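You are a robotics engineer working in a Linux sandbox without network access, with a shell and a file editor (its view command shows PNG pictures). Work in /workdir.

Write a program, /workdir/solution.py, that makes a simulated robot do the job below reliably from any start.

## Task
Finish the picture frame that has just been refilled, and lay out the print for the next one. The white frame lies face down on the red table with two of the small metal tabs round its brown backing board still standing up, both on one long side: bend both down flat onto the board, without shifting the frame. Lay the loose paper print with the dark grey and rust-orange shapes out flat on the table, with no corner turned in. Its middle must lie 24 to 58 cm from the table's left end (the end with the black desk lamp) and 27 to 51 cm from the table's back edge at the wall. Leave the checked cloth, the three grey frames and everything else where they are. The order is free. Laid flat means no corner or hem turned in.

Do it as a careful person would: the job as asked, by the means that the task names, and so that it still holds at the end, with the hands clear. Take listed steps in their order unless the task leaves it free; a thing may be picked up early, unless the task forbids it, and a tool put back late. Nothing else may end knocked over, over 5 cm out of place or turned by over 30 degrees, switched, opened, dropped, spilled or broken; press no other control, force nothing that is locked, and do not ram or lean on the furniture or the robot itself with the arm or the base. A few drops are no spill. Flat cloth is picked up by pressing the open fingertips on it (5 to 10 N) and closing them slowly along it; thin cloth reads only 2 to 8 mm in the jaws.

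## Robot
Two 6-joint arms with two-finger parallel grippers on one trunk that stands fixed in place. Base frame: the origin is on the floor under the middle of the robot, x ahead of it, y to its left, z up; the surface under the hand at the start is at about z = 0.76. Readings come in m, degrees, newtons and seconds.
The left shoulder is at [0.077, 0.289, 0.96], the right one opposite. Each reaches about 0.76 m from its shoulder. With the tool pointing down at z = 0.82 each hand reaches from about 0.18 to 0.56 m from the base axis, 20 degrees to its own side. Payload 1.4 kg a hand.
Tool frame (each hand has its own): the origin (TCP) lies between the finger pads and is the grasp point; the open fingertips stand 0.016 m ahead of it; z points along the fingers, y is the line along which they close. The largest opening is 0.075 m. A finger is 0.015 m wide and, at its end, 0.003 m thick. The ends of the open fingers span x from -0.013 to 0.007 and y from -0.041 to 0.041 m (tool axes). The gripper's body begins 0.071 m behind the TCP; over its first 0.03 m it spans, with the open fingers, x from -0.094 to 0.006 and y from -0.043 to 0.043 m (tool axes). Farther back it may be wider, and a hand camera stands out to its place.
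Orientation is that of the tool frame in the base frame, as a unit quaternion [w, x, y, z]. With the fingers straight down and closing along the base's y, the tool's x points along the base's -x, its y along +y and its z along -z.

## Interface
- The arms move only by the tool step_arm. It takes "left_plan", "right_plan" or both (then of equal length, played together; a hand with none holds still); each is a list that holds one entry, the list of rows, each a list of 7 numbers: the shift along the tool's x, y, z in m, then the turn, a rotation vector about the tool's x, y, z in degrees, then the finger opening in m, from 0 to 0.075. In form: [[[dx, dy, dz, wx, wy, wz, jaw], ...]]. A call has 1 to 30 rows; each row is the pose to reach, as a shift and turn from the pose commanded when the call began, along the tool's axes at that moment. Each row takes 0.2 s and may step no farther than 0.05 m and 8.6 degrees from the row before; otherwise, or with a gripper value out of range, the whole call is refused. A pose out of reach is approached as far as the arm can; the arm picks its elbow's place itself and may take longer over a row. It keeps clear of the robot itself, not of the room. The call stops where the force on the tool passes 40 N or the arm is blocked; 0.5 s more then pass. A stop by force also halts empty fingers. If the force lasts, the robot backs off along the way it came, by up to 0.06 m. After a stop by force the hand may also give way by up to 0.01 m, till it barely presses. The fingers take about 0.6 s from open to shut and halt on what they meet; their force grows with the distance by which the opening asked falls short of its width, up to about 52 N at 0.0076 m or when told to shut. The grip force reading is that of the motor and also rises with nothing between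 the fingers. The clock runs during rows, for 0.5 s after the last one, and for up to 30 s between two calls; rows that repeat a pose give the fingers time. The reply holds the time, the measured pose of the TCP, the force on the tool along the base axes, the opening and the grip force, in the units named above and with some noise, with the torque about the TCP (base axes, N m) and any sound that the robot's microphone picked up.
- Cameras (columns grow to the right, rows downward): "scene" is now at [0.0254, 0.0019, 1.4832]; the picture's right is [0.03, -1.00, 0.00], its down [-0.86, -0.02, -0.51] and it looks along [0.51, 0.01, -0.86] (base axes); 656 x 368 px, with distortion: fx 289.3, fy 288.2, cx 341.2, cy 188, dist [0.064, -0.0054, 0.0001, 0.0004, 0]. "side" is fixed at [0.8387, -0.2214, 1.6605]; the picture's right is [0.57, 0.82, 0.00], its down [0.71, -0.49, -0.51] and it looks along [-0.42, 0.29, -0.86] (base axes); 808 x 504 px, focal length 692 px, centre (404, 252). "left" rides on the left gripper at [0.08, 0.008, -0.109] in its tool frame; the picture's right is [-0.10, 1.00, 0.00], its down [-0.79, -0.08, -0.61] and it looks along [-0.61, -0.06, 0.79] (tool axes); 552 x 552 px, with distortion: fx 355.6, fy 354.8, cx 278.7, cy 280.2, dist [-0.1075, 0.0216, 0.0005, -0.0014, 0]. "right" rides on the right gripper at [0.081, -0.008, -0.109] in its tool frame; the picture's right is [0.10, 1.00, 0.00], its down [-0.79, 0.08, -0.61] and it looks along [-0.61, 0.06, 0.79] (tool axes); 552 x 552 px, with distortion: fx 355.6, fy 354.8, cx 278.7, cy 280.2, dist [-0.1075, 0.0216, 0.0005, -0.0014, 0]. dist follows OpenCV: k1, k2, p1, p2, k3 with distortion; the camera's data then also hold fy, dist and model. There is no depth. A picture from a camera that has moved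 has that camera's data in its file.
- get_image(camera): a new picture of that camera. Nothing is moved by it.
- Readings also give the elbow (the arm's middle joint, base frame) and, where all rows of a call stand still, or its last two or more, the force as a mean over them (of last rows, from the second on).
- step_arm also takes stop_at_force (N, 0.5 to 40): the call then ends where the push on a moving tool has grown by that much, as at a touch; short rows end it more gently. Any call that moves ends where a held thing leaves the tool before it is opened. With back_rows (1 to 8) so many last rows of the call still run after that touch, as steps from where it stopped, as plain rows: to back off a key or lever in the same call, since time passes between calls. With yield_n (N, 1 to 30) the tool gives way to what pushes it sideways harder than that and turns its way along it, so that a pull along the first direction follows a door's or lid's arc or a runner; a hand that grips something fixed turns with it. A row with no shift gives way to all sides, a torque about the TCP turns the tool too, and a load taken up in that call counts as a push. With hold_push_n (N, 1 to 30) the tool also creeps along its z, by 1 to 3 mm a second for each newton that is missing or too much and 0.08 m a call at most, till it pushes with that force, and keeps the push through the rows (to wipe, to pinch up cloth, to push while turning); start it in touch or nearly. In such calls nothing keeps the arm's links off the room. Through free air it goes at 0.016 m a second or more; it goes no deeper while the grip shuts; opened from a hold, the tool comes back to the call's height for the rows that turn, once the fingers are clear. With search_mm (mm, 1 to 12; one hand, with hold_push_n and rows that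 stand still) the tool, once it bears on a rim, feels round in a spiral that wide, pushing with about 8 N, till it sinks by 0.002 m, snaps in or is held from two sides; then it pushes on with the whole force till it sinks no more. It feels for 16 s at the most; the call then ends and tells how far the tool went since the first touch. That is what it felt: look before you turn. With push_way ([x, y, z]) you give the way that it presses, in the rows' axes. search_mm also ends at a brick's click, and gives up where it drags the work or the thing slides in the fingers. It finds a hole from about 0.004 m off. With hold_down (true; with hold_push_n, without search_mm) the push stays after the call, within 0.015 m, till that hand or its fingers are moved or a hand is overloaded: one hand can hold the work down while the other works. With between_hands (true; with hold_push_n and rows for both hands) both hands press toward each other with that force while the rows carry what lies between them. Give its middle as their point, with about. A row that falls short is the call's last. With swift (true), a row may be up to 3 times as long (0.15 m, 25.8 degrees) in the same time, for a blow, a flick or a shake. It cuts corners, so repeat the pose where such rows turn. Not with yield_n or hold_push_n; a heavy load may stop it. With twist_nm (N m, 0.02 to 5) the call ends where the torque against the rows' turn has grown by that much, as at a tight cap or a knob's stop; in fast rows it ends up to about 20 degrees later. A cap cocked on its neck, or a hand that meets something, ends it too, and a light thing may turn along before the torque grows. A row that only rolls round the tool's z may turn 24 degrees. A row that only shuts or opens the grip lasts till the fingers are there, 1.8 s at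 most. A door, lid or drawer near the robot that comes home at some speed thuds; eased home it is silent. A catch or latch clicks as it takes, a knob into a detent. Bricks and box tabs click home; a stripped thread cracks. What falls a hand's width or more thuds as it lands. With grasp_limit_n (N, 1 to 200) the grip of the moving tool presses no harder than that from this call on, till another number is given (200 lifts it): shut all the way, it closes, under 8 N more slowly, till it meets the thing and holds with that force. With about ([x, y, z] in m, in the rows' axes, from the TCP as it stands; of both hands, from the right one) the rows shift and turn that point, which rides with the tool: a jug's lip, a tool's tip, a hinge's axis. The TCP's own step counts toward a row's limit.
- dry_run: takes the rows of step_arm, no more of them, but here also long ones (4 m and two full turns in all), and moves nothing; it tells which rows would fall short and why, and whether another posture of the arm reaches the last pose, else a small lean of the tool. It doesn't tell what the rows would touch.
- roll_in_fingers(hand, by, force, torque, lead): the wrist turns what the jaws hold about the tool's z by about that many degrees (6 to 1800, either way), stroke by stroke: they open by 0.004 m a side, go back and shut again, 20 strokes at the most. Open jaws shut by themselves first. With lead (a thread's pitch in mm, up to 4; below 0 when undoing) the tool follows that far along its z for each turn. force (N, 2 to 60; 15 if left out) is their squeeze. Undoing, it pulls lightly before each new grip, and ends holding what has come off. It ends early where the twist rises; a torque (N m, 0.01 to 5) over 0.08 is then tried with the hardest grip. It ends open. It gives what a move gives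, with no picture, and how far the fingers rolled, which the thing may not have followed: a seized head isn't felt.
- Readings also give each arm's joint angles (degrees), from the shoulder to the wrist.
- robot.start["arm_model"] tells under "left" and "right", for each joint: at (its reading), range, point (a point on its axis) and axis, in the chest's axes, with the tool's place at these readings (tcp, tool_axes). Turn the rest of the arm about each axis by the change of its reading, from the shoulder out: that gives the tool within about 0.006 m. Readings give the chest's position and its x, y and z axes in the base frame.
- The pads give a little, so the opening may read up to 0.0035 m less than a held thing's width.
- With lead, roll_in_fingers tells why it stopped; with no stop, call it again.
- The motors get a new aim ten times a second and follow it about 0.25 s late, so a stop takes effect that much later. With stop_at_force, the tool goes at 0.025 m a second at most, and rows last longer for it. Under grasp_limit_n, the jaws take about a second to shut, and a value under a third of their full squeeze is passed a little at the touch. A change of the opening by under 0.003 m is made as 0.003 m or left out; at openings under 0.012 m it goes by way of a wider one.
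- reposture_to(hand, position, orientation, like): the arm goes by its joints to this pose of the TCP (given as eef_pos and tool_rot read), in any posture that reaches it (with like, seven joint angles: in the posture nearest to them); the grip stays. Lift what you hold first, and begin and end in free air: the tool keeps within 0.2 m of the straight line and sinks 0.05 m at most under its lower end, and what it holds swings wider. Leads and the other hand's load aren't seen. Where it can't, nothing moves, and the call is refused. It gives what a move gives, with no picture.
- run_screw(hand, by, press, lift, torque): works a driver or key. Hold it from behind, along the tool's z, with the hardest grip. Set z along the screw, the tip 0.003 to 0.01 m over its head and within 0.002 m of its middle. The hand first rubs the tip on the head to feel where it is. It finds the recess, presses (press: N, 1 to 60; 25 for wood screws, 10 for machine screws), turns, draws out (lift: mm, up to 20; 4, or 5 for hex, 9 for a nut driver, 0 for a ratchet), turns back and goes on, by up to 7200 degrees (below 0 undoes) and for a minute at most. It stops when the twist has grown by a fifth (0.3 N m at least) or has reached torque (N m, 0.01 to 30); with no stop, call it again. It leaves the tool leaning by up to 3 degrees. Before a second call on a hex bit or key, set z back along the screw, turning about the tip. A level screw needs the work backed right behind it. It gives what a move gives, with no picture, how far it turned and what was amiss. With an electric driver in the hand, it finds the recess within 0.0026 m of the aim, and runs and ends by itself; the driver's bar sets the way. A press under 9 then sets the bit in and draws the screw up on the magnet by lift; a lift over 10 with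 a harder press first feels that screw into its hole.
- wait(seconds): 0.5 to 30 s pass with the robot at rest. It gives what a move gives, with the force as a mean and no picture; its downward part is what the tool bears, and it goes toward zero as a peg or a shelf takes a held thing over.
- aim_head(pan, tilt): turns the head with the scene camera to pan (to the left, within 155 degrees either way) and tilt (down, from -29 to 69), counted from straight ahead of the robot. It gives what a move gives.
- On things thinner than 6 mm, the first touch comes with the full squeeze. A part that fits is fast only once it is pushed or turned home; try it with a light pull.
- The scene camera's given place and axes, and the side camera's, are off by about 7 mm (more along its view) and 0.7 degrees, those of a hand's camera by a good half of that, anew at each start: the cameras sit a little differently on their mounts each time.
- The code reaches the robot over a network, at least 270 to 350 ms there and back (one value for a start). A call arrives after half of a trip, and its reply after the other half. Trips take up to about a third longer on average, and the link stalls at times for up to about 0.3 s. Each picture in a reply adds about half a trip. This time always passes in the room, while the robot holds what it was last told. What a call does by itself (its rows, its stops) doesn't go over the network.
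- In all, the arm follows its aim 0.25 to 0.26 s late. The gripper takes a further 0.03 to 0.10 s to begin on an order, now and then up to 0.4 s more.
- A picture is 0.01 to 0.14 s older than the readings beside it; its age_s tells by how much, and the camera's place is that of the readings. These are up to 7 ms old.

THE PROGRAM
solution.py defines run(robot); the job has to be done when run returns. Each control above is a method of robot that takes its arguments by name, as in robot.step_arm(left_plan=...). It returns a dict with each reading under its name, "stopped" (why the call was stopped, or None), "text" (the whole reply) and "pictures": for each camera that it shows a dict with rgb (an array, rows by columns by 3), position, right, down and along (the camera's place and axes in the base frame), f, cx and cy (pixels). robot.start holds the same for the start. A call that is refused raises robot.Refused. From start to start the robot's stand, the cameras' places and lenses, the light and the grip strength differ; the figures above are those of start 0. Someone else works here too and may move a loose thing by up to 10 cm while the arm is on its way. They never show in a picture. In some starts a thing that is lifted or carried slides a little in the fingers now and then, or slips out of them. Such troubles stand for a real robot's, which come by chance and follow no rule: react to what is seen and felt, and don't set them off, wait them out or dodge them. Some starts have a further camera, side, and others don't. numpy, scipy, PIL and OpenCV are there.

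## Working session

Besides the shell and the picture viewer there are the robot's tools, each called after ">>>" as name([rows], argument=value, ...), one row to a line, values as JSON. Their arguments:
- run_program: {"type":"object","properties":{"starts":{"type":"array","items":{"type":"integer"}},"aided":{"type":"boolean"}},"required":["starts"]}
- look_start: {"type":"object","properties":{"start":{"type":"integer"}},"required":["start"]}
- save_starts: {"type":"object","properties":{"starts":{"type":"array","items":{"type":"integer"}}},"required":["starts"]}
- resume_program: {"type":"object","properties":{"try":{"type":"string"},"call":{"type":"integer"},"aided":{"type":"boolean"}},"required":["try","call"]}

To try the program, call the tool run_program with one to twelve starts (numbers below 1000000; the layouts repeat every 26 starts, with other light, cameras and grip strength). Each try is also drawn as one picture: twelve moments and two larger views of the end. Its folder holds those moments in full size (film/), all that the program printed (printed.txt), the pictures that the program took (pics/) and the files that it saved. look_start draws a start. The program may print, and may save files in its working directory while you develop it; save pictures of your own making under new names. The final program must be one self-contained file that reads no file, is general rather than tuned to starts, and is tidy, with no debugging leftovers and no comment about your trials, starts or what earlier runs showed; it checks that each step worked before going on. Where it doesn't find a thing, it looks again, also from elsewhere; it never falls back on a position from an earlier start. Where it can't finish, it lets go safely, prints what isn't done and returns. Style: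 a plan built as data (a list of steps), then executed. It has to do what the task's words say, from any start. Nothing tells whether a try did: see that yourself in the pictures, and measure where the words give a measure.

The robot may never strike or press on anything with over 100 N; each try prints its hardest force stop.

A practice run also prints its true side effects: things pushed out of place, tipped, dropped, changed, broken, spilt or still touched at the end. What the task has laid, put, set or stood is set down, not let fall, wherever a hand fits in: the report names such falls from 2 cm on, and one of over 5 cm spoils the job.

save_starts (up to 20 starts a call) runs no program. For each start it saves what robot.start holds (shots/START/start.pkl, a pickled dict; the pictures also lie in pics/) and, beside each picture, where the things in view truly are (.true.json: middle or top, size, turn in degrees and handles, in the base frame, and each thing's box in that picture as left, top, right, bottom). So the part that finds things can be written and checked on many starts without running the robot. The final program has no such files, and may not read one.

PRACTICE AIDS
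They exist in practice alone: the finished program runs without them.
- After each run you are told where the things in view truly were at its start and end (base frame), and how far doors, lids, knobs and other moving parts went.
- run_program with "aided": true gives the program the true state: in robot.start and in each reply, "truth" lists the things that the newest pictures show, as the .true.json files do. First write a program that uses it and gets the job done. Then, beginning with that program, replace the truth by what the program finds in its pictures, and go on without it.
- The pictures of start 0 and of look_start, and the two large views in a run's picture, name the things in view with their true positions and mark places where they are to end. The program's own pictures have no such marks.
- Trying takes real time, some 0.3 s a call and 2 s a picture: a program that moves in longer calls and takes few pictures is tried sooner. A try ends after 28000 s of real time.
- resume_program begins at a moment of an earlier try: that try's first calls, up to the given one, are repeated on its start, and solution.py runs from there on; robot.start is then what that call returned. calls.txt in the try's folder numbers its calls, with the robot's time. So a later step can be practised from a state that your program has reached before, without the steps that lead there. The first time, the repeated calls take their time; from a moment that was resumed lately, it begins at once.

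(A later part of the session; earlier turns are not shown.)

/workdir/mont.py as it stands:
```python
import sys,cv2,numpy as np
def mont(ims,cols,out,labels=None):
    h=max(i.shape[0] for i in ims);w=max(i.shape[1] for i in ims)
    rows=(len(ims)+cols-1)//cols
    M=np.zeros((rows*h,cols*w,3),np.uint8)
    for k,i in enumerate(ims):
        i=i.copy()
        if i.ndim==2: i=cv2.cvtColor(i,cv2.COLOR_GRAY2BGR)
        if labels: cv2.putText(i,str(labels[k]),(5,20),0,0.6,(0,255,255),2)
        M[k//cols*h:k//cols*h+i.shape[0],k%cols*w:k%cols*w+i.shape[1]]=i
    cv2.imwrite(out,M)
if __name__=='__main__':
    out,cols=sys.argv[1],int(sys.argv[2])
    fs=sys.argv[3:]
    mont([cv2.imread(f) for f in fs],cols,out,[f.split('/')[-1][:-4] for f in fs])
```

```bash
cd /workdir; cat prog.py | head -420
```

```text
"""Bend the white frame's two standing tabs flat, and slide the print to its place.

The right hand does the tabs.  The frame is too light to push against, so each
tab is pinched and tipped over about its root, then pressed down; the hand
camera steers by the frame's rim, and the head camera sees that the frame stays
put.  The left hand draws the print across the table under a fingertip.
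"""
from collections import Counter, namedtuple
from functools import partial

import cv2
import numpy as np
from scipy.ndimage import gaussian_filter1d, label, median_filter
from scipy.optimize import least_squares
from scipy.spatial.transform import Rotation
from scipy.stats import trim_mean

# Lengths are in metres, angles in degrees and forces in newtons.
TABLE_Z = 0.76
TABLE_TINT = (0.34, -0.13)              # logarithms of its red and its blue over its green
SHEET = np.array([0.297, 0.210])        # the print and the backing board are A4
FROM_LEFT_END = (0.24, 0.58)            # where the print's middle has to lie
FROM_BACK_EDGE = (0.27, 0.51)

# Frame axes: u along the long sides, v across, z up from the top of the rim.
RIM_HEIGHT = 0.016
RIM_OUTER = np.array([0.160, 0.116])
RIM_INNER = np.array([0.1505, 0.1065])
BOARD_Z = -0.004
TAB_ROOT = 0.1065
TAB_LENGTH = 0.012
LEANING = 55                            # a tab bent this far can be pressed down
FLAT = 8
ROLLS = (14, 11, 10, 9, 9, 0, 0, 0)     # stages in which the wrist rolls with a pinched tab
SINK_PER_DEGREE = 0.00007               # keeps the rolling hand from lifting the frame

FINGERTIP = np.array([0.0, 0.0, 0.016])  # middle of the fingers' ends, tool axes
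TIP_HALF_WIDTH = 0.0055
TIP_THICKNESS = 0.003
HAND_OUTLINE = np.array([[0.006, 0.005, 0.020], [0.006, 0.009, -0.012], [0.006, 0.027, -0.054],
                         [0.006, 0.027, -0.064], [0.006, 0.041, -0.066], [0.006, 0.036, -0.103]])
WIDE_OPEN = 0.075
ARM_GIVE = 0.003                        # how far the arm is wound up for each newton it presses
SHOULDER = {"left": np.array([0.06, 0.30]), "right": np.array([0.06, -0.30])}
PARK = {"left": np.array([0.25, 0.38, 0.98]), "right": np.array([0.25, -0.45, 0.98])}
HEAD_AIMS = [(5, 52), (-8, 56), (18, 50), (5, 44), (5, 62)]
UP = np.array([0.0, 0.0, 1.0])

Rect = namedtuple("Rect", "centre size yaw")
Sheet = namedtuple("Sheet", "rect top mask")
Tab = namedtuple("Tab", "u side")
Step = namedtuple("Step", "name is_done action arguments attempts")


class Setback(Exception):
    """Something is not as the step needs it; the step may be tried anew."""


# ---------------------------------------------------------------- geometry

def unit(vector):
    return vector / np.linalg.norm(vector)


def turn(axis, degrees):
    return Rotation.from_euler(axis, degrees, degrees=True).as_matrix()


def plane_axes(yaw):
    return turn("z", yaw)[:2, :2]


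def pointing_down(yaw=0.0, lean=0.0):
    """Tool axes with the fingers down, leaning forward by `lean` along `yaw`."""
    return turn("z", yaw) @ turn("y", -lean) @ np.diag([-1.0, 1.0, -1.0])


def reach_of(hand, points):
    return np.linalg.norm(points[..., :2] - SHOULDER[hand], axis=-1)


def lean_for(reach, less=0.0):
    """How far the fingers lean forward at this reach, to keep the joints off their ends."""
    return float(np.clip(160 * (reach - 0.38) - less, 0, 38))


def grid(first, second, z):
    a, b = np.meshgrid(first, second, indexing="ij")
    return np.stack([a, b, np.full_like(a, z)], -1)


# ---------------------------------------------------------------- pictures

def tints(rgb):
    """How much redder and how much bluer than green each pixel is."""
    return (np.log((rgb[..., k] + 4) / (rgb[..., 1] + 4)) for k in (0, 2))


def without_cast(rgb):
    """The picture with its colours scaled so that the table has its own tint."""
    smooth = cv2.GaussianBlur(rgb, (0, 0), 1.5)
    red, blue = tints(smooth)
    table = (red + blue > 0.08) & (red - blue > 0.2) & (smooth[..., 1] > 35)
    if table.mean() < 0.02:
        return rgb
    casts = [np.median(red[table]) - TABLE_TINT[0], 0, np.median(blue[table]) - TABLE_TINT[1]]
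    return rgb / np.exp(casts, dtype=np.float32)


class View:
    """A picture together with its camera's pose and lens."""

    def __init__(self, picture):
        self.rgb = without_cast(np.array(picture["rgb"], np.float32))
        self.position = np.array(picture["position"], float)
        axes = np.array([picture[name] for name in ("right", "down", "along")], float)
        self.axes = Rotation.from_matrix(axes.T).as_matrix()
        self.lens = np.array([[picture["f"], 0, picture["cx"]],
                              [0, picture.get("fy", picture["f"]), picture["cy"]],
                              [0, 0, 1]], float)
        self.dist = np.array(picture.get("dist", np.zeros(5)), float)
        self.edge_bias = 0.0    # pixels by which blur seems to move an edge toward its white side

    def project(self, points):
        """Pixels of points in space; those far out of view land outside, on their own side."""
        local = (np.asarray(points, float) - self.position) @ self.axes
        depth = np.maximum(local[..., 2], np.linalg.norm(local[..., :2], axis=-1) / 1.7)
        x, y = local[..., 0] / depth, local[..., 1] / depth
        k1, k2, p1, p2, k3 = self.dist
        r2 = x * x + y * y
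        gain = 1 + r2 * (k1 + r2 * (k2 + r2 * k3))
        bent = np.stack([x * gain + 2 * p1 * x * y + p2 * (r2 + 2 * x * x),
                         y * gain + 2 * p2 * x * y + p1 * (r2 + 2 * y * y)], -1)
        return bent * np.diag(self.lens)[:2] + self.lens[:2, 2]

    def rays(self, pixels):
        """Lines of sight through the pixels, in the camera's axes."""
        flat = cv2.undistortPointsIter(np.asarray(pixels, float).reshape(-1, 1, 2), self.lens,
                                       self.dist, None, None, (3, 20, 1e-7))[:, 0]
        return np.c_[flat, np.ones(len(flat))]

    def refer_to(self, origin, axes):
        """Count the camera's pose from another origin, along other axes."""
        self.position, self.axes = (self.position - origin) @ axes, axes.T @ self.axes

    def blank(self, outline):
        """Leave out what lies within an outline of points in space."""
        corners = np.round(self.project(outline)).astype(np.int32)
        self.rgb[cv2.fillPoly(np.zeros(self.rgb.shape[:2], np.uint8), [corners], 1) > 0] = np.nan

    def colours(self, pixels):
        """Colours at an array of pixels; NaN outside the picture."""
        pixels = pixels.astype(np.float32)
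        return cv2.remap(self.rgb, pixels[..., 0], pixels[..., 1], cv2.INTER_LINEAR,
                         borderMode=cv2.BORDER_CONSTANT, borderValue=(np.nan,) * 3)


class TopMap:
    """A picture redrawn from above on a level plane, with the colours sorted."""

    STEP = 0.0025

    def __init__(self, view, z, low=(0.08, -0.85), high=(1.25, 1.0)):
        self.low = np.array(low)
        points = grid(*(np.arange(a, b, self.STEP) for a, b in zip(low, high)), z)
        rgb = cv2.GaussianBlur(np.nan_to_num(view.colours(view.project(points))), (0, 0), 1.0)
        self.level = rgb[..., 1]
        red, blue = tints(rgb)
        self.red = (red > 0.2) & (blue > -0.3) & (self.level > 25)
        self.brown = (red > -0.02) & (red < 0.3) & (blue < -0.28)
        self.orange = (red > 0.28) & (blue < -0.36)
        self.neutral = (red < 0.1) & (blue > -0.25) & (blue < 0.04)

    def blobs(self, mask, least_width):
        """The mask's largest connected parts, without anything narrower."""
        size = int(least_width / self.STEP) | 1
        disc = cv2.getStructuringElement(cv2.MORPH_ELLIPSE, (size, size))
        solid = cv2.morphologyEx(mask.astype(np.uint8), cv2.MORPH_OPEN, disc)
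        _, labels, stats, _ = cv2.connectedComponentsWithStats(solid)
        return [labels == 1 + k for k in np.argsort(-stats[1:, cv2.CC_STAT_AREA])[:8]]

    def area(self, mask):
        return mask.sum() * self.STEP ** 2

    def rect(self, blob):
        """The smallest rectangle round a blob; its yaw is that of the long sides."""
        centre, size, yaw = cv2.minAreaRect(np.argwhere(blob).astype(np.float32))
        if size[0] < size[1]:
            size, yaw = size[::-1], yaw + 90
        return Rect(self.low + np.array(centre) * self.STEP,
                    (np.array(size) + 1) * self.STEP, (yaw + 90) % 180 - 90)

    def holds(self, mask, points):
        cells = np.round((points - self.low) / self.STEP).astype(int)
        cells = np.clip(cells, 0, np.array(mask.shape) - 1)
        return mask[cells[..., 0], cells[..., 1]]


def hull(blob):
    filled = np.zeros(blob.shape, np.uint8)
    cv2.fillConvexPoly(filled, cv2.convexHull(cv2.findNonZero(blob.astype(np.uint8))), 1)
    return filled > 0


def find_zone(view):
    """The part of the table where the print's middle has to end."""
    top = TopMap(view, TABLE_Z)
    for blob in top.blobs(top.red, 0.02)[:1]:
        table = top.rect(blob)
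        if table.size[0] > 1.0 and table.size[1] > 0.6:
            yaw = table.yaw % 180 - 90
            corner = table.size[::-1] / 2
            spans = np.array([FROM_BACK_EDGE, FROM_LEFT_END])
            centre = table.centre + plane_axes(yaw) @ (corner - spans.mean(1))
            return Rect(centre, spans[:, 1] - spans[:, 0], yaw)
    return None


def find_board(view):
    """The frame's brown backing board."""
    top = TopMap(view, TABLE_Z + RIM_HEIGHT + BOARD_Z)
    for blob in top.blobs(top.brown, 0.02):
        board = top.rect(blob)
        if np.all(abs(board.size - SHEET) < 0.03) and top.area(blob) > 0.8 * board.size.prod():
            return board
    return None


def find_print(view):
    """The pale sheet that has an orange shape on it."""
    top = TopMap(view, TABLE_Z)
    if not top.red.any():
        return None
    pale = top.neutral & (top.level > 1.3 * np.median(top.level[top.red]))
    shapes = top.blobs(top.orange, 0.03)
    for blob in top.blobs(pale, 0.012):
        mask, rect = hull(blob), top.rect(blob)
        if (np.all(abs(rect.size - SHEET) < 0.04)
                and any((shape & mask).sum() > 0.8 * shape.sum() for shape in shapes)):
            return Sheet(rect, top, mask)
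    return None


def has_left_its_place(sheet, view):
    """Whether bare table now shows where the sheet lay, from the same head position."""
    top = TopMap(view, TABLE_Z)
    bare = top.red & (top.level > 0.6 * np.median(top.level[top.red]))
    return any(top.area(blob) > 0.001 for blob in top.blobs(bare & sheet.mask, 0.012))


def touch_point(sheet, travel):
    """A point well inside the sheet, within reach and toward the side that will lead."""
    half = SHEET / 2 - 0.015
    local = grid(np.linspace(-half[0], half[0], 55), np.linspace(-half[1], half[1], 37), 0)
    local = local[..., :2].reshape(-1, 2)
    levers = local @ plane_axes(sheet.rect.yaw).T
    way = unit(travel)
    inset = (SHEET / 2 - abs(local)).min(1)
    reach = reach_of("left", sheet.rect.centre + levers)
    cost = (abs(levers @ [-way[1], way[0]]) + np.maximum(0, 0.05 - levers @ way)
            + 6 * np.maximum(0, 0.04 - inset) + 3 * np.maximum(0, reach - 0.56)
            + 20 * np.maximum(0, reach - 0.62))
    return sheet.rect.centre + levers[cost.argmin()]


def rim_edges(view, reach):
    """Points on the rim's edges within `reach` pixels of where the view expects them.

    Gives the pixels, and for each a point on its edge, the edge's direction, and
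    how far toward the white it was found.
    """
    pixels, anchors, directions, offsets = [], [], [], []
    steps = np.arange(-reach - 4, reach + 4.1, 0.5)
    for axis, sign in ((0, -1), (0, 1), (1, -1), (1, 1)):
        outward, along = sign * np.eye(3)[axis], np.eye(3)[1 - axis]
        run = np.arange(0.006 - RIM_INNER[1 - axis], RIM_INNER[1 - axis] - 0.005, 0.003)
        edges = [(RIM_INNER[axis], 1)]
        if view.position @ outward < RIM_OUTER[axis] - 0.003:    # the outer wall is hidden
            edges.append((RIM_OUTER[axis], -1))
        for distance, white_way in edges:
            points = outward * distance + run[:, None] * along
            expected = view.project(points)
            inside = ((expected > 3) & (expected < np.array(view.rgb.shape[1::-1]) - 4)).all(1)
            if inside.sum() < 3:
                continue
            points, expected = points[inside], expected[inside]
            tangent = view.project(points + 0.001 * along) - expected
            normal = tangent[:, ::-1] * [1, -1] / np.linalg.norm(tangent, axis=1)[:, None]
            to_white = view.project(points + 0.001 * white_way * outward) - expected
            normal *= np.sign((normal * to_white).sum(1))[:, None]
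            profiles = view.colours(expected[:, None] + steps[:, None] * normal[:, None])
            slopes = np.nan_to_num(gaussian_filter1d(profiles.min(-1), 1.5, axis=1, order=1))
            for start, way, profile, slope in zip(expected, normal, profiles, slopes):
                j = 8 + slope[8:-8].argmax()
                before, peak, after = slope[j - 1:j + 2]
                (red, green, blue), dark = profile[j + 4], profile[j - 4].min()
                if (peak > max(before, after) and red < 1.12 * green and blue > 0.78 * green
                        and min(red, green, blue) > max(1.45 * dark, 45)):
                    offset = steps[j] + 0.25 * (before - after) / (before - 2 * peak + after)
                    pixels.append(start + (offset - view.edge_bias) * way)
                    anchors.append(outward * distance)
                    directions.append(along)
                    offsets.append(offset)
    return np.array(pixels), np.array(anchors), np.array(directions), np.array(offsets)


def fit_to_rim(view, pivot, shift_spread, turn_spread, reaches=(34, 14, 5, 3)):
    """Shift the view and turn it about `pivot` until the rim lies where it is seen.

    Gives the shift, the turn and the sides of the frame that then agree, as (u, v) signs.
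    """
    offset, axes = view.position - pivot, view.axes
    spreads = np.r_[np.ones(3) * shift_spread, np.ones(3) * np.radians(turn_spread)]

    def posed(change):
        rotation = Rotation.from_rotvec(change[3:]).as_matrix()
        return pivot + change[:3] + rotation @ offset, rotation @ axes

    def misses(change):
        position, camera = posed(change)
        normals = np.cross(anchors - position, directions) @ camera
        return view.lens[0, 0] * (normals * rays).sum(1) / np.hypot(*normals.T[:2])

    change = np.zeros(6)
    for reach in reaches:
        pixels, anchors, directions, _ = rim_edges(view, reach)
        if len(pixels) < 20:
            return change[:3], np.eye(3), set()
        rays = view.rays(pixels)
        _, edge, counts = np.unique(anchors, axis=0, return_inverse=True, return_counts=True)
        trust = 5 / np.sqrt(np.maximum(counts[edge.ravel()], 20))
        for k in range(1, 5):
            weights = trust / np.hypot(1, misses(change) / max(0.5, reach / 2 / k))
            change = least_squares(lambda c: np.r_[weights * misses(c), c / spreads], change,
                                   x_scale=[0.01] * 3 + [0.05] * 3, method="lm").x
        view.position, view.axes = posed(change)
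    agreeing = Counter(tuple(np.sign(anchor[:2])) for anchor in anchors[abs(misses(change)) < 1.2])
    sides = {side for side, count in agreeing.items() if count >= 10}
    return change[:3], Rotation.from_rotvec(change[3:]).as_matrix(), sides


def board_offset(view):
    """How far from its expected place the board lies in a view in frame axes."""
    top = TopMap(view, BOARD_Z, (-0.32, -0.28), (0.32, 0.28))
    window = tuple(int(n) | 1 for n in SHEET[::-1] / top.STEP)
    score = top.brown.astype(np.float32) - top.red
    cover = cv2.blur(score, window, borderType=cv2.BORDER_CONSTANT)
    if cover.max() < 0.4:
        raise Setback("the hand camera does not show the backing board")
    best = np.argwhere(cover > cover.max() - 0.005).mean(0)
    return np.r_[top.low + best * top.STEP, 0]


def standing_tabs(view, around):
    """Tabs near u = `around` that show dark against the white rim."""
    us = np.arange(max(around - 0.08, -0.135), min(around + 0.08, 0.135), 0.0005)
    tabs = []
    for side in (-1, 1):
        points = grid(us, np.linspace(0.004, 0.007, 5), side * TAB_ROOT)[..., [0, 2, 1]]
        light = view.colours(view.project(points)).min(-1).mean(1)
        runs, count = label(light < 0.6 * median_filter(np.nan_to_num(light), 61))
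        spans = [us[runs == 1 + k] for k in range(count)]
        tabs += [Tab(span.mean(), side) for span in spans if 0.002 < np.ptp(span) < 0.009]
    return tabs


def tab_tip(angle):
    """The v and z of a tab's free end, when it stands at `angle` to the board."""
    return (TAB_ROOT - TAB_LENGTH * np.cos(np.radians(angle)),
            BOARD_Z + TAB_LENGTH * np.sin(np.radians(angle)))


def tab_angle(view, tab):
    """A tab's angle to the board, by how far it shows grey over the board.

    One that shows over neither board nor rim lies before the dark gap between them.
    """
    if any(other.side == tab.side and abs(other.u - tab.u) < 0.01
           for other in standing_tabs(view, tab.u)):
        return 90
    us, vs = tab.u + np.arange(-0.012, 0.012, 0.0004), np.arange(0.088, 0.1045, 0.0002)
    rgb = view.colours(view.project(grid(us, tab.side * vs, BOARD_Z)))
    if np.isnan(rgb).any():
        raise Setback("the tab is out of sight")
    bluish = cv2.GaussianBlur(np.log((rgb[..., 2] + 4) / (rgb[..., 0] + 4)), (0, 0), 1.5)
    grey = (bluish - np.median(bluish, axis=0) > 0.3)[abs(us - tab.u) < 0.007].sum(0) >= 4
    if grey.sum() < 4:
        return LEANING
    angles = np.arange(0, 70)
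    v, z = tab_tip(angles)
    eye_v, eye_z = tab.side * view.position[1], view.position[2]
    seen_at = eye_v + (v - eye_v) * (eye_z - BOARD_Z) / (eye_z - z)
    return float(np.interp(vs[grey][0], seen_at, angles))


def finger_end(view, expected, way):
    """The pixel at the end of a dark finger that points along `way`."""
    across = np.array([-way[1], way[0]])
    steps = np.arange(-36, 36.1, 0.25)
    pixels = expected + steps[:, None, None] * way + steps[None, :, None] * across
    patch = view.colours(pixels)[..., 0]
    threshold = np.mean(np.percentile(patch, (4, 70)))
    count, labels = cv2.connectedComponents((patch < threshold).astype(np.uint8))
    entering = np.bincount(labels[0], minlength=count + 1)[1:]
    finger = labels == 1 + entering.argmax()
    rows = np.nonzero(finger.sum(1) >= 12)[0]
    if len(rows) < 20:
        raise Setback("the fingertips cannot be made out")
    column = np.nonzero(finger[rows[-9]])[0].mean()
    return expected + steps[rows[-1]] * way + (steps[0] + 0.25 * column) * across


def fingertip_error(view, position, axes, gap):
    """Where the camera sees the open fingertips, from where they are read, in tool axes."""
    span = np.array([0, gap + TIP_THICKNESS, 0])
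    front = FINGERTIP + [TIP_HALF_WIDTH, 0, 0]
    ends = []
    for side in (-0.5, 0.5):
        point = position + axes @ (front + side * span)
        expected = view.project(point)
```

```bash
cd /workdir; sed -n 420,882p prog.py
```

```text
        expected = view.project(point)
        way = view.project(point + 0.001 * axes[:, 2]) - expected
        ends.append(finger_end(view, expected, way / np.linalg.norm(way)))
    rays = view.rays(ends) @ view.axes.T @ axes
    depths = np.linalg.lstsq(np.stack([-rays[0], rays[1]], 1), span, rcond=None)[0]
    error = (view.position - position) @ axes + depths @ rays / 2 - front
    if np.linalg.norm(error) > 0.028:
        raise Setback("the fingertips are not seen where they should be")
    return error


# ---------------------------------------------------------------- the robot

class Arm:
    """One arm, moved by the place of its fingertips and the axes of its tool."""

    def __init__(self, robot, hand):
        self.robot, self.hand = robot, hand
        self.reading = robot.start
        self.jaw = min(WIDE_OPEN, self.read("finger_gap"))

    def read(self, name):
        return self.reading[f"{self.hand}_{name}"]

    @property
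    def tcp(self):
        return np.array(self.read("eef_pos"))

    @property
    def axes(self):
        return Rotation.from_quat(np.roll(self.read("tool_rot"), -1)).as_matrix()

    @property
    def tip(self):
        return self.tcp + self.axes @ FINGERTIP

    def outline(self, error):
        """The hand's outline as its own camera sees it."""
        half = HAND_OUTLINE + [0, self.read("finger_gap") / 2, 0]
        return self.tcp + (np.r_[half, half[::-1] * [1, -1, 1]] + error) @ self.axes.T

    def view(self):
        return View(self.robot.get_image(camera=self.hand)["pictures"][self.hand])

    def follow(self, poses, jaw=None, stride=0.04, rest=1, **options):
        """Go through the (tip, axes) poses in straight lines, then rest for some rows."""
        self.jaw = self.jaw if jaw is None else jaw
        path, tip, axes = [], self.tip, self.axes
        for next_tip, next_axes in poses:
            swing = Rotation.from_matrix(axes.T @ next_axes).as_rotvec()
            count = int(np.ceil(max(1, np.linalg.norm(next_tip - tip) / stride,
                                    np.degrees(np.linalg.norm(swing)) / 7)))
            for share in np.arange(1, count + 1) / count:
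                between = axes @ Rotation.from_rotvec(share * swing).as_matrix()
                path.append((tip + share * (next_tip - tip) - between @ FINGERTIP, between))
            tip, axes = next_tip, next_axes
        path += path[-1:] * rest
        tcp, axes = self.tcp, self.axes
        for first in range(0, len(path), 30):
            part = path[first:first + 30]
            rows = [np.r_[(place - tcp) @ axes,
                          Rotation.from_matrix(axes.T @ between).as_rotvec(degrees=True),
                          self.jaw].tolist() for place, between in part]
            self.reading = self.robot.step_arm(**{f"{self.hand}_plan": [rows]}, **options)
            if self.reading["stopped"]:
                raise Setback(f"the {self.hand} arm was stopped: {self.reading['stopped']}")
            tcp, axes = part[-1]

    def go(self, tip, axes, **options):
        """Move through free air, and make sure of having arrived."""
        for allowed in (0.012, 0.015, 0.025):
            self.follow([(tip, axes)], **options)
            if np.linalg.norm(self.tip - tip) < allowed:
                return
        raise Setback(f"the {self.hand} hand does not reach {np.round(tip, 2)}")

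    def shift(self, by, **options):
        self.follow([(self.tip + by, self.axes)], **options)

    def grip(self, jaw):
        self.shift(np.zeros(3), jaw=jaw, rest=2)

    def press(self, force, rest, way=-UP, along=(0, 0, 0)):
        """Bear down with `force`, standing still or sliding along."""
        self.follow([(self.tip + along, self.axes)], stride=0.015, rest=rest,
                    hold_push_n=force, push_way=(unit(way) @ self.axes).tolist())

    @property
    def is_up(self):
        return self.tip[2] > TABLE_Z + 0.05

    def rise(self):
        """Get clear of all that lies on the table, drawing the arm in where it falls short."""
        for drawn_in in (0.0, 0.1, 0.2):
            if not self.is_up:
                inward = drawn_in * (SHOULDER[self.hand] - self.tip[:2])
                self.shift(np.r_[inward, TABLE_Z + 0.08 - self.tip[2]])
        if not self.is_up:
            raise Setback(f"the {self.hand} hand does not come off the table")

    @property
    def is_parked(self):
        return np.linalg.norm(self.tip - PARK[self.hand]) < 0.04

    def park(self):
        if not self.is_parked:
            self.rise()
            self.follow([(PARK[self.hand], pointing_down())])


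class FrameGuide:
    """Steers a hand in the frame's axes, by what its camera sees of the rim.

    The arm's readings are put right by a shift and a turn.  Those from a wide
    view are kept as the anchor, from which close views start.  These show just
    one corner and tell distance by the rim's width, so the wide view also
    measures how much the lens's blur alters that width.
    """

    def __init__(self, arm, board):
        self.arm = arm
        self.origin = np.r_[board.centre, TABLE_Z + RIM_HEIGHT]
        self.frame_axes = turn("z", board.yaw)
        self.anchor = self.fix = (np.zeros(3), np.eye(3))
        self.tip_error = np.zeros(3)
        self.edge_bias = 0.0

    def to_frame(self, point):
        return (point - self.origin) @ self.frame_axes

    @property
    def tip(self):
        shift, rotation = self.fix
        axes = rotation @ self.frame_axes.T @ self.arm.axes
        return self.to_frame(self.arm.tip) + shift + axes @ self.tip_error

    def arm_pose(self, tip, axes):
        """The readings at which the fingertips have this pose in the frame's axes."""
        shift, rotation = self.fix
        return (self.origin + self.frame_axes @ (tip - shift - axes @ self.tip_error),
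                self.frame_axes @ rotation.T @ axes)

    @property
    def misread_lean(self):
        return Rotation.from_matrix(self.anchor[1]).as_rotvec(degrees=True)[1]

    def reach_to(self, point):
        return reach_of(self.arm.hand, self.origin + self.frame_axes @ point)

    def lean_at(self, point, less=0.0):
        return lean_for(self.reach_to(point), less + self.misread_lean)

    def lean_to_roll_at(self, point):
        """Close to the trunk the fingers lean back, which leaves room for the wrist to roll."""
        most = 200 * (self.reach_to(point) - 0.25) - self.misread_lean
        return min(self.lean_at(point), max(most, -10))

    def go(self, tip, **options):
        self.arm.rise()
        self.arm.go(*self.arm_pose(np.array(tip), pointing_down(lean=self.lean_at(tip))), **options)

    def look(self, long_sides, spreads=(0.008, 1), search=False):
        """Take a picture, correct the readings by it, and give it in frame axes.

        The rim has to show along `long_sides` and along one short side.
        """
        view = self.arm.view()
        view.edge_bias = self.edge_bias
        view.blank(self.arm.outline(self.tip_error))
        shift, rotation = self.anchor
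        read_tip = self.to_frame(self.arm.tip)
        view.position = read_tip + shift + rotation @ (self.to_frame(view.position) - read_tip)
        view.axes = rotation @ self.frame_axes.T @ view.axes
        if search:
            offset = board_offset(view)
            shift, view.position = shift - offset, view.position - offset
        more_shift, more_turn, seen = fit_to_rim(view, read_tip + shift, *spreads)
        if not (seen >= {(0, side) for side in long_sides} and seen & {(-1, 0), (1, 0)}):
            raise Setback("the frame is not where it was")
        self.fix = (shift + more_shift, more_turn @ rotation)
        return view

    def lock_on(self):
        """Find the rim from high above, then the hand's own fingertips over the board."""
        self.go((-0.065, 0.008, 0.18), jaw=0.0)
        self.look((-1, 1), (0.04, 6), search=True)
        self.anchor = self.fix
        self.go((-0.06, 0.004, 0.06), jaw=WIDE_OPEN, rest=3)
        self.tip_error = fingertip_error(self.arm.view(), self.arm.tcp, self.arm.axes,
                                         self.arm.read("finger_gap"))

    def glide_to(self, spot, lean, jaw, stages):
        """Come down a slope to `spot`, checking the aim at each (height, tolerance) stage.

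        The joints have play, so they are kept turning one way: a miss is put right
        by backing up the slope and coming down it again.
        """
        arm, side, axes = self.arm, np.sign(spot[1]), pointing_down(lean=lean)
        slope = np.array([-0.5, 0.1 * side, 1.0])
        arm.follow([self.arm_pose(spot + height * slope, axes) for height in (0.065, 0.04)], jaw)
        self.look((side,))
        for height, tolerance in stages:
            for backing in (0.0, 0.025, 0.025, 0.025):
                by = spot + height * slope - self.tip
                way = [by + backing * slope, by] if backing else [by]
                arm.follow([(arm.tip + self.frame_axes @ leg, arm.axes) for leg in way],
                           stride=0.012, rest=2)
                self.look((side,))
                miss = abs(spot + height * slope - self.tip)
                if np.all(miss < tolerance):
                    break
            if np.any(miss > 2 * np.array(tolerance)):
                raise Setback("the fingertips cannot be brought to the tab")

    def roll(self, side, watch):
        """Roll a pinched tab inward about its root, undoing any drift of the frame on the way."""
        arm, to_read = self.arm, self.frame_axes @ self.fix[1].T
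        root = np.r_[self.tip[:2], BOARD_Z]
        lever, pinch = self.tip - root, arm.read("grasp_force")
        for angle in ROLLS:
            if arm.read("grasp_force") < 0.9 * pinch:    # the tab has slipped out
                break
            drift, twist = watch.drift(root)
            if not angle and np.linalg.norm(drift) < 0.0015:
                break
            roll = turn("x", side * angle)
            by = roll @ lever - lever - angle * SINK_PER_DEGREE * UP - np.clip(drift, -0.005, 0.005)
            lever, swing = roll @ lever, turn("z", -np.clip(twist, -1.5, 1.5)) @ roll
            arm.follow([(arm.tip + to_read @ by, to_read @ swing @ to_read.T @ arm.axes)])

    def let_go(self, side, upright):
        """Draw the fingers off a tab, and turn them back to `upright` once they are clear."""
        arm, away = self.arm, self.frame_axes @ [-0.005, -0.013 * side, 0.02]
        arm.grip(0.005)
        arm.follow([(arm.tip + away, arm.axes), (arm.tip + 3 * away, upright)])
        arm.rise()

    def overview(self, u):
        """Look from over the board at both long sides around `u`."""
        self.go((u, 0.008, 0.08), jaw=0.0, rest=2)
        view = self.look((-1, 1))
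        self.anchor, self.edge_bias = self.fix, trim_mean(rim_edges(view, 2)[3], 0.1)
        return view


class FrameWatch:
    """Tells from the head camera how far the frame has come from where it was found."""

    REACHES = (7, 4, 2, 1.5)
    ON_THE_TABLE = ((0.02, 0.02, 1e-5), (1e-3, 1e-3, 5))    # spreads of its shift and turn

    def __init__(self, head_view, board):
        self.head_view = head_view
        view = head_view()
        view.refer_to(np.r_[board.centre, TABLE_Z + RIM_HEIGHT], turn("z", board.yaw))
        fit_to_rim(view, np.zeros(3), 0.01, 1, self.REACHES)
        self.pose = view.position, view.axes

    def drift(self, point):
        """The shift of one point of the frame, in frame axes, and the frame's turn."""
        view = self.head_view()
        view.position, view.axes = self.pose
        shift, rotation, seen = fit_to_rim(view, point, *self.ON_THE_TABLE, self.REACHES)
        if len(seen) < 2:
            raise Setback("the head camera has lost the frame")
        return -shift, -Rotation.from_matrix(rotation).as_rotvec(degrees=True)[2]


# ---------------------------------------------------------------- the job

class Job:
    """What is known of the table, with the checks and actions of the steps."""

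    def __init__(self, robot):
        self.robot = robot
        self.left, self.right = Arm(robot, "left"), Arm(robot, "right")
        self.head_aim = None
        self.guide = None
        self.watch = None
        self.tabs = []
        self.angles = {}
        self.zone = None
        self.sheet = None

    def forget_places(self):
        self.guide, self.angles, self.sheet = None, {}, None

    def head_view(self, aim):
        if aim != self.head_aim:
            self.robot.aim_head(pan=aim[0], tilt=aim[1])
            self.head_aim = aim
        return View(self.robot.get_image(camera="scene")["pictures"]["scene"])

    def search(self, finder, name):
        """Look for something with the head, the arms out of the way."""
        self.clear_hands()
        for aim in HEAD_AIMS:
            found = finder(self.head_view(aim))
            if found is not None:
                return found
        raise Setback(f"{name} is not to be seen")

    def hands_are_clear(self):
        return self.left.is_parked and self.right.is_parked

    def clear_hands(self, attempt=0):
        self.left.park()
        self.right.park()

    # The tabs

    def view_frame(self, u):
        """A close view of the frame around `u`, finding the frame first if need be."""
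        if self.guide is None:
            board = self.search(find_board, "the white frame")
            self.watch = FrameWatch(partial(self.head_view, self.head_aim), board)
            guide = FrameGuide(self.right, board)
            guide.lock_on()
            self.guide = guide
        return self.guide.overview(u)

    def tabs_are_found(self):
        return len(self.tabs) == 2

    def find_tabs(self, attempt):
        """Look along both long sides for upright tabs, from other places at each attempt."""
        offset = (0.0, -0.02, 0.02)[attempt % 3]
        seen = []
        for u in (0.07 + offset, -0.07 + offset):
            for tab in standing_tabs(self.view_frame(u), u):
                if all(tab.side != other.side or abs(tab.u - other.u) > 0.015 for other in seen):
                    seen.append(tab)
        one_side = max(([tab for tab in seen if tab.side == side] for side in (1, -1)), key=len)
        if len(self.tabs) <= len(one_side) <= 2:
            self.tabs = sorted(one_side, reverse=True)

    def tab_is_within(self, index, angle):
        if index >= len(self.tabs):
            raise Setback("that tab has not been found")
        if index not in self.angles:
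            tab = self.tabs[index]
            self.angles[index] = tab_angle(self.view_frame(tab.u), tab)
        return self.angles[index] <= angle

    def tab_leans(self, index):
        return self.tab_is_within(index, LEANING)

    def tab_is_flat(self, index):
        return self.tab_is_within(index, FLAT)

    def tip_tab(self, index, attempt):
        """Pinch an upright tab and tip it over about its root."""
        arm, guide, tab = self.right, self.guide, self.tabs[index]
        del self.angles[index]
        root = np.array([tab.u, tab.side * TAB_ROOT, BOARD_Z])
        lean, empty_grip = guide.lean_to_roll_at(root), arm.read("grasp_force")
        height, jaw = (0.004, 0.02) if attempt else (0.005, 0.014)    # then deeper and wider
        spot = root + (height + TIP_HALF_WIDTH * np.sin(np.radians(abs(lean)))) * UP
        guide.glide_to(spot, lean, jaw,
                       [(0.014, (0.004, 0.002, 0.004)), (0.0, (0.003, 0.0015, 0.002))])
        upright = arm.axes
        try:
            arm.grip(0.0)
            if arm.read("grasp_force") > 1.1 * empty_grip:    # the tab is between the fingers
                guide.roll(tab.side, self.watch)
        finally:
            guide.let_go(tab.side, upright)

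    def press_tab(self, index, attempt):
        """Press a leaning tab down by its free end; one that is too steep is tipped anew."""
        if not self.tab_leans(index) or (attempt % 2 and self.angles[index] == LEANING):
            self.tip_tab(index, attempt)
            return
        arm, guide, tab = self.right, self.guide, self.tabs[index]
        v, z = tab_tip(self.angles.pop(index))
        over = np.array([tab.u, tab.side * v, z + 0.007])
        guide.glide_to(over, guide.lean_at(over, less=11), 0.0, [(0.0, (0.003, 0.001, 0.004))])
        # The soft arm springs outward as it presses, which would drag the frame along.
        homeward = np.r_[unit(SHOULDER["right"] - arm.tip[:2]), 0]
        way = 0.25 * homeward + guide.frame_axes @ [0, -0.12 * tab.side, -1]
        force = min(18 + 5 * attempt, 28)
        arm.press(force, rest=14, way=way)
        arm.shift(-ARM_GIVE * force * way)    # back out the same way, so as not to hook the tab
        arm.rise()

    def frame_is_in_place(self):
        if self.watch is None:
            return False
        self.clear_hands()
        drift, twist = self.watch.drift(np.zeros(3))
        return np.linalg.norm(drift) < 0.01 and abs(twist) < 3

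    # The print

    def seen_print(self):
        self.sheet = self.sheet or self.search(find_print, "the print")
        return self.sheet

    def print_is_placed(self):
        self.zone = self.zone or self.search(find_zone, "the table's outline")
        off = (self.seen_print().rect.centre - self.zone.centre) @ plane_axes(self.zone.yaw)
        return np.all(abs(off) < self.zone.size / 2 - 0.045)

    def print_is_flat(self):
        rect, top, mask = self.seen_print()
        corners = np.array([[1, 1], [1, -1], [-1, 1], [-1, -1]]) * (SHEET / 2 - 0.015)
        return top.holds(mask, rect.centre + corners @ plane_axes(rect.yaw).T).all()

    def slide_print(self, attempt):
        """Put a fingertip on the print and draw it over the table."""
        arm, sheet, self.sheet = self.left, self.sheet, None
        travel = self.zone.centre - sheet.rect.centre
        travel -= travel * min(0.04 / np.linalg.norm(travel), 0.25)
        touch = touch_point(sheet, travel)
        outward = touch - SHOULDER["left"]
        axes = pointing_down(np.degrees(np.arctan2(outward[1], outward[0])),
                             lean_for(reach_of("left", np.array([touch, touch + travel])).max()))
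        arm.follow([(np.r_[touch, TABLE_Z + 0.10], axes)], jaw=0.0)
        arm.go(np.r_[touch, TABLE_Z + 0.035], axes)
        if has_left_its_place(sheet, self.head_view(self.head_aim)):
            raise Setback("the print is not where it was")
        arm.press(4, rest=15)
        arm.press(4, rest=2, along=np.r_[travel, 0])
        arm.rise()


# Each step has a check, the action that brings it about (if any), their arguments,
# and the number of times that the action may be tried.
PLAN = [
    Step("find the two standing tabs", Job.tabs_are_found, Job.find_tabs, (), 4),
    Step("tip the far tab over", Job.tab_leans, Job.tip_tab, (0,), 4),
    Step("press the far tab flat", Job.tab_is_flat, Job.press_tab, (0,), 7),
    Step("tip the near tab over", Job.tab_leans, Job.tip_tab, (1,), 4),
    Step("press the near tab flat", Job.tab_is_flat, Job.press_tab, (1,), 7),
    Step("see that the frame has kept its place", Job.frame_is_in_place, None, (), 0),
    Step("slide the print to its place", Job.print_is_placed, Job.slide_print, (), 6),
    Step("see that the print lies flat", Job.print_is_flat, None, (), 0),
    Step("take the hands clear", Job.hands_are_clear, Job.clear_hands, (), 2),
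]


def carry_out(job, step):
    """Act until the step's check holds or its attempts are used up."""
    attempts = setbacks = 0
    while setbacks < 4:
        try:
            if step.is_done(job, *step.arguments):
                return True
            if attempts == step.attempts:
                return False
            step.action(job, *step.arguments, attempts)
            attempts += 1
        except (Setback, ValueError, job.robot.Refused) as reason:
            print(f"{step.name}: {reason}")
            setbacks += 1
            job.forget_places()
    return False


def run(robot):
    job = Job(robot)
    undone = [step.name for step in PLAN if not carry_out(job, step)]
    print("Not done: " + "; ".join(undone) if undone else "Done.")
```

View /workdir/runs/038_start41237/pics/005_scene.png

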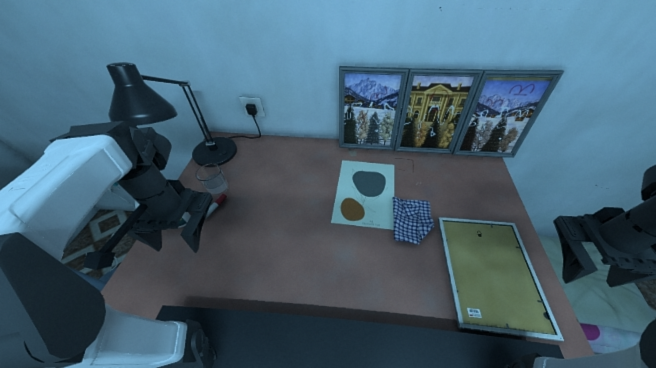

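```bash
cd /workdir; cat cs.py; echo ------; cat fv.py | head -60; echo -----; cat sv.py | head -60; ls shots | wc -l; ls shots/1000
```

```text
# colour margins over the saved starts, head and right-hand camera
import glob,pickle,json,numpy as np,prog,cv2
np.set_printoptions(precision=2,suppress=True,linewidth=200)
def feats(rgb):
    return np.c_[np.log((rgb[:,0]+4)/(rgb[:,1]+4)),np.log((rgb[:,2]+4)/(rgb[:,1]+4)),rgb[:,1]]
R={}
for d in sorted(glob.glob('shots/*'),key=lambda s:int(s[6:])):
    s=int(d[6:]);st=pickle.load(open(d+'/start.pkl','rb'))
    T={}
    for f in glob.glob(d+'/pics/*.true.json'):
        t=json.load(open(f));t=t if isinstance(t,list) else t['things']
        T.update({x['name']:x for x in t})
    fr=np.array(T['white picture frame']['centre'][:2]);pr=np.array(T['rust abstract print']['centre'][:2])
    for cam in('scene','right'):
        v=prog.View(st['pictures'][cam]);v.rgb=cv2.GaussianBlur(v.rgb,(0,0),0.8)
        def samp(c,h,z):
            P=prog.grid(np.arange(c[0]-h[0],c[0]+h[0],.003),np.arange(c[1]-h[1],c[1]+h[1],.003),z)
            x=v.colours(v.project(P)).reshape(-1,3);return feats(x[~np.isnan(x).any(1)])
        b=samp(fr,(0.13,0.08),0.772);b=b[(b[:,1]<-0.2)&(b[:,2]>35)]
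        t=samp(fr+[0.0,0.33],(0.1,0.1),0.76);t=t[(t[:,0]>0.12)&(t[:,2]>20)]
        o={'board':b,'table':t}
        if cam=='scene':
            p=samp(pr,(0.13,0.09),0.76)
            o['paper']=p[(p[:,2]>1.2*np.median(t[:,2]))&(p[:,0]<0.15)];o['orange']=p[(p[:,0]>0.2)&(p[:,1]<-0.3)]
        for k,x in o.items():
            if len(x)>40: R.setdefault((cam,k),{})[s]=np.median(x,0)
for k,r in R.items():
    M=np.array(list(r.values()));S=np.array(list(r))
    print(k,len(M),'min',M.min(0),S[M.argmin(0)],'max',M.max(0),S[M.argmax(0)],'sd',M.std(0))
q={s:R['scene','paper'][s][2]/R['scene','table'][s][2] for s in R['scene','paper']};print('paper/table',sorted((round(v,2),s) for s,v in q.items())[:5])
pickle.dump(R,open('cs.pkl','wb'))
------
# show the stages of a saved rim fit
import sys,pickle,copy,cv2,numpy as np,prog
from mont import mont
view,a,k=pickle.load(open(sys.argv[1],'rb'))
ims=[];lab=[];re_=prog.rim_edges
def draw(v,px=None):
    im=np.ascontiguousarray(np.nan_to_num(v.rgb)[...,::-1].astype(np.uint8))
    for h in(prog.RIM_INNER,prog.RIM_OUTER):
        c=np.array([[1,1],[1,-1],[-1,-1],[-1,1],[1,1]])*h
        P=np.concatenate([np.linspace(c[i],c[i+1],120) for i in range(4)])
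        for p in v.project(np.c_[P,np.zeros(len(P))]):
            if abs(p).max()<2000: cv2.circle(im,tuple(np.round(p).astype(int)),0,(0,255,0),-1)
    if px is not None:
        for p in px: cv2.circle(im,tuple(np.round(p).astype(int)),1,(255,0,255),-1)
    return im
def r2(v,reach):
    r=re_(v,reach);ims.append(draw(v,r[0]));lab.append(reach)
    print(reach,prog.Counter(tuple((x[:2]*1000).round().astype(int).tolist()) for x in r[1]));return r
prog.rim_edges=r2
r=prog.fit_to_rim(view,*a,**k);print(r[0]*1000,prog.Rotation.from_matrix(r[1]).as_rotvec(degrees=True),r[2])
mont([ims[0],ims[1],draw(view)],3,'v/a.png',[lab[0],lab[1],'end'])
-----
# finders on every parked head view taken so far
import glob,pickle,json,cv2,numpy as np,prog
def head_views():
    seen=set()
    for f in sorted(glob.glob('runs/0*/p0[01]_scene.pkl'))[::-1]:
        s=f.split('start')[1].split('/')[0]
        if s in seen or 'p01' in f: continue
        seen.add(s);yield s,pickle.load(open(f,'rb'))['pictures']['scene']
    for f in sorted(glob.glob('runs/0[2-9]*/pics/005_scene.json')):
        s=f.split('start')[1].split('/')[0]
        if s in seen or int(s)<100: continue
        seen.add(s);p=json.load(open(f));p['rgb']=cv2.imread(f[:-4]+'png')[...,::-1];yield s,p
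if __name__=='__main__':
    M=[]
    for s,p in head_views():
        v=prog.View(p);top=prog.TopMap(v,prog.TABLE_Z);sh=prog.find_print(v)
        rgb=cv2.GaussianBlur(np.nan_to_num(v.colours(v.project(prog.grid(np.arange(.08,1.25,.0025),np.arange(-.85,1,.0025),.76)))),(0,0),1)
        f=np.stack([np.log((rgb[...,k]+4)/(rgb[...,1]+4)) for k in(0,2)],-1)
        t=np.median(f[top.red],0);M.append(np.r_[t,np.median(f[top.orange&sh.mask],0)-t,np.median(f[top.neutral&sh.mask],0)-t,np.median(f[top.blobs(top.brown,.02)[0]],0)-t])
    M=np.array(M);np.set_printoptions(precision=2,suppress=True);print(len(M),'table, orange, paper, board');print(M.mean(0),M.min(0),M.max(0),sep='\n')
106
pics
start.pkl
```

```bash
cd /workdir; python - <<'E'
from PIL import Image
import numpy as np
ims=[Image.open(f'runs/038_start41237/pics/000_{c}.png').convert('RGB') for c in ('scene','left','right','side')]
W=Image.new('RGB',(1400,920))
W.paste(ims[0],(0,0));W.paste(ims[3].resize((590,368)),(700,0));W.paste(ims[1],(0,368));W.paste(ims[2],(560,368))
W.save('v/a.png')
E
```

```text
(no output)
```

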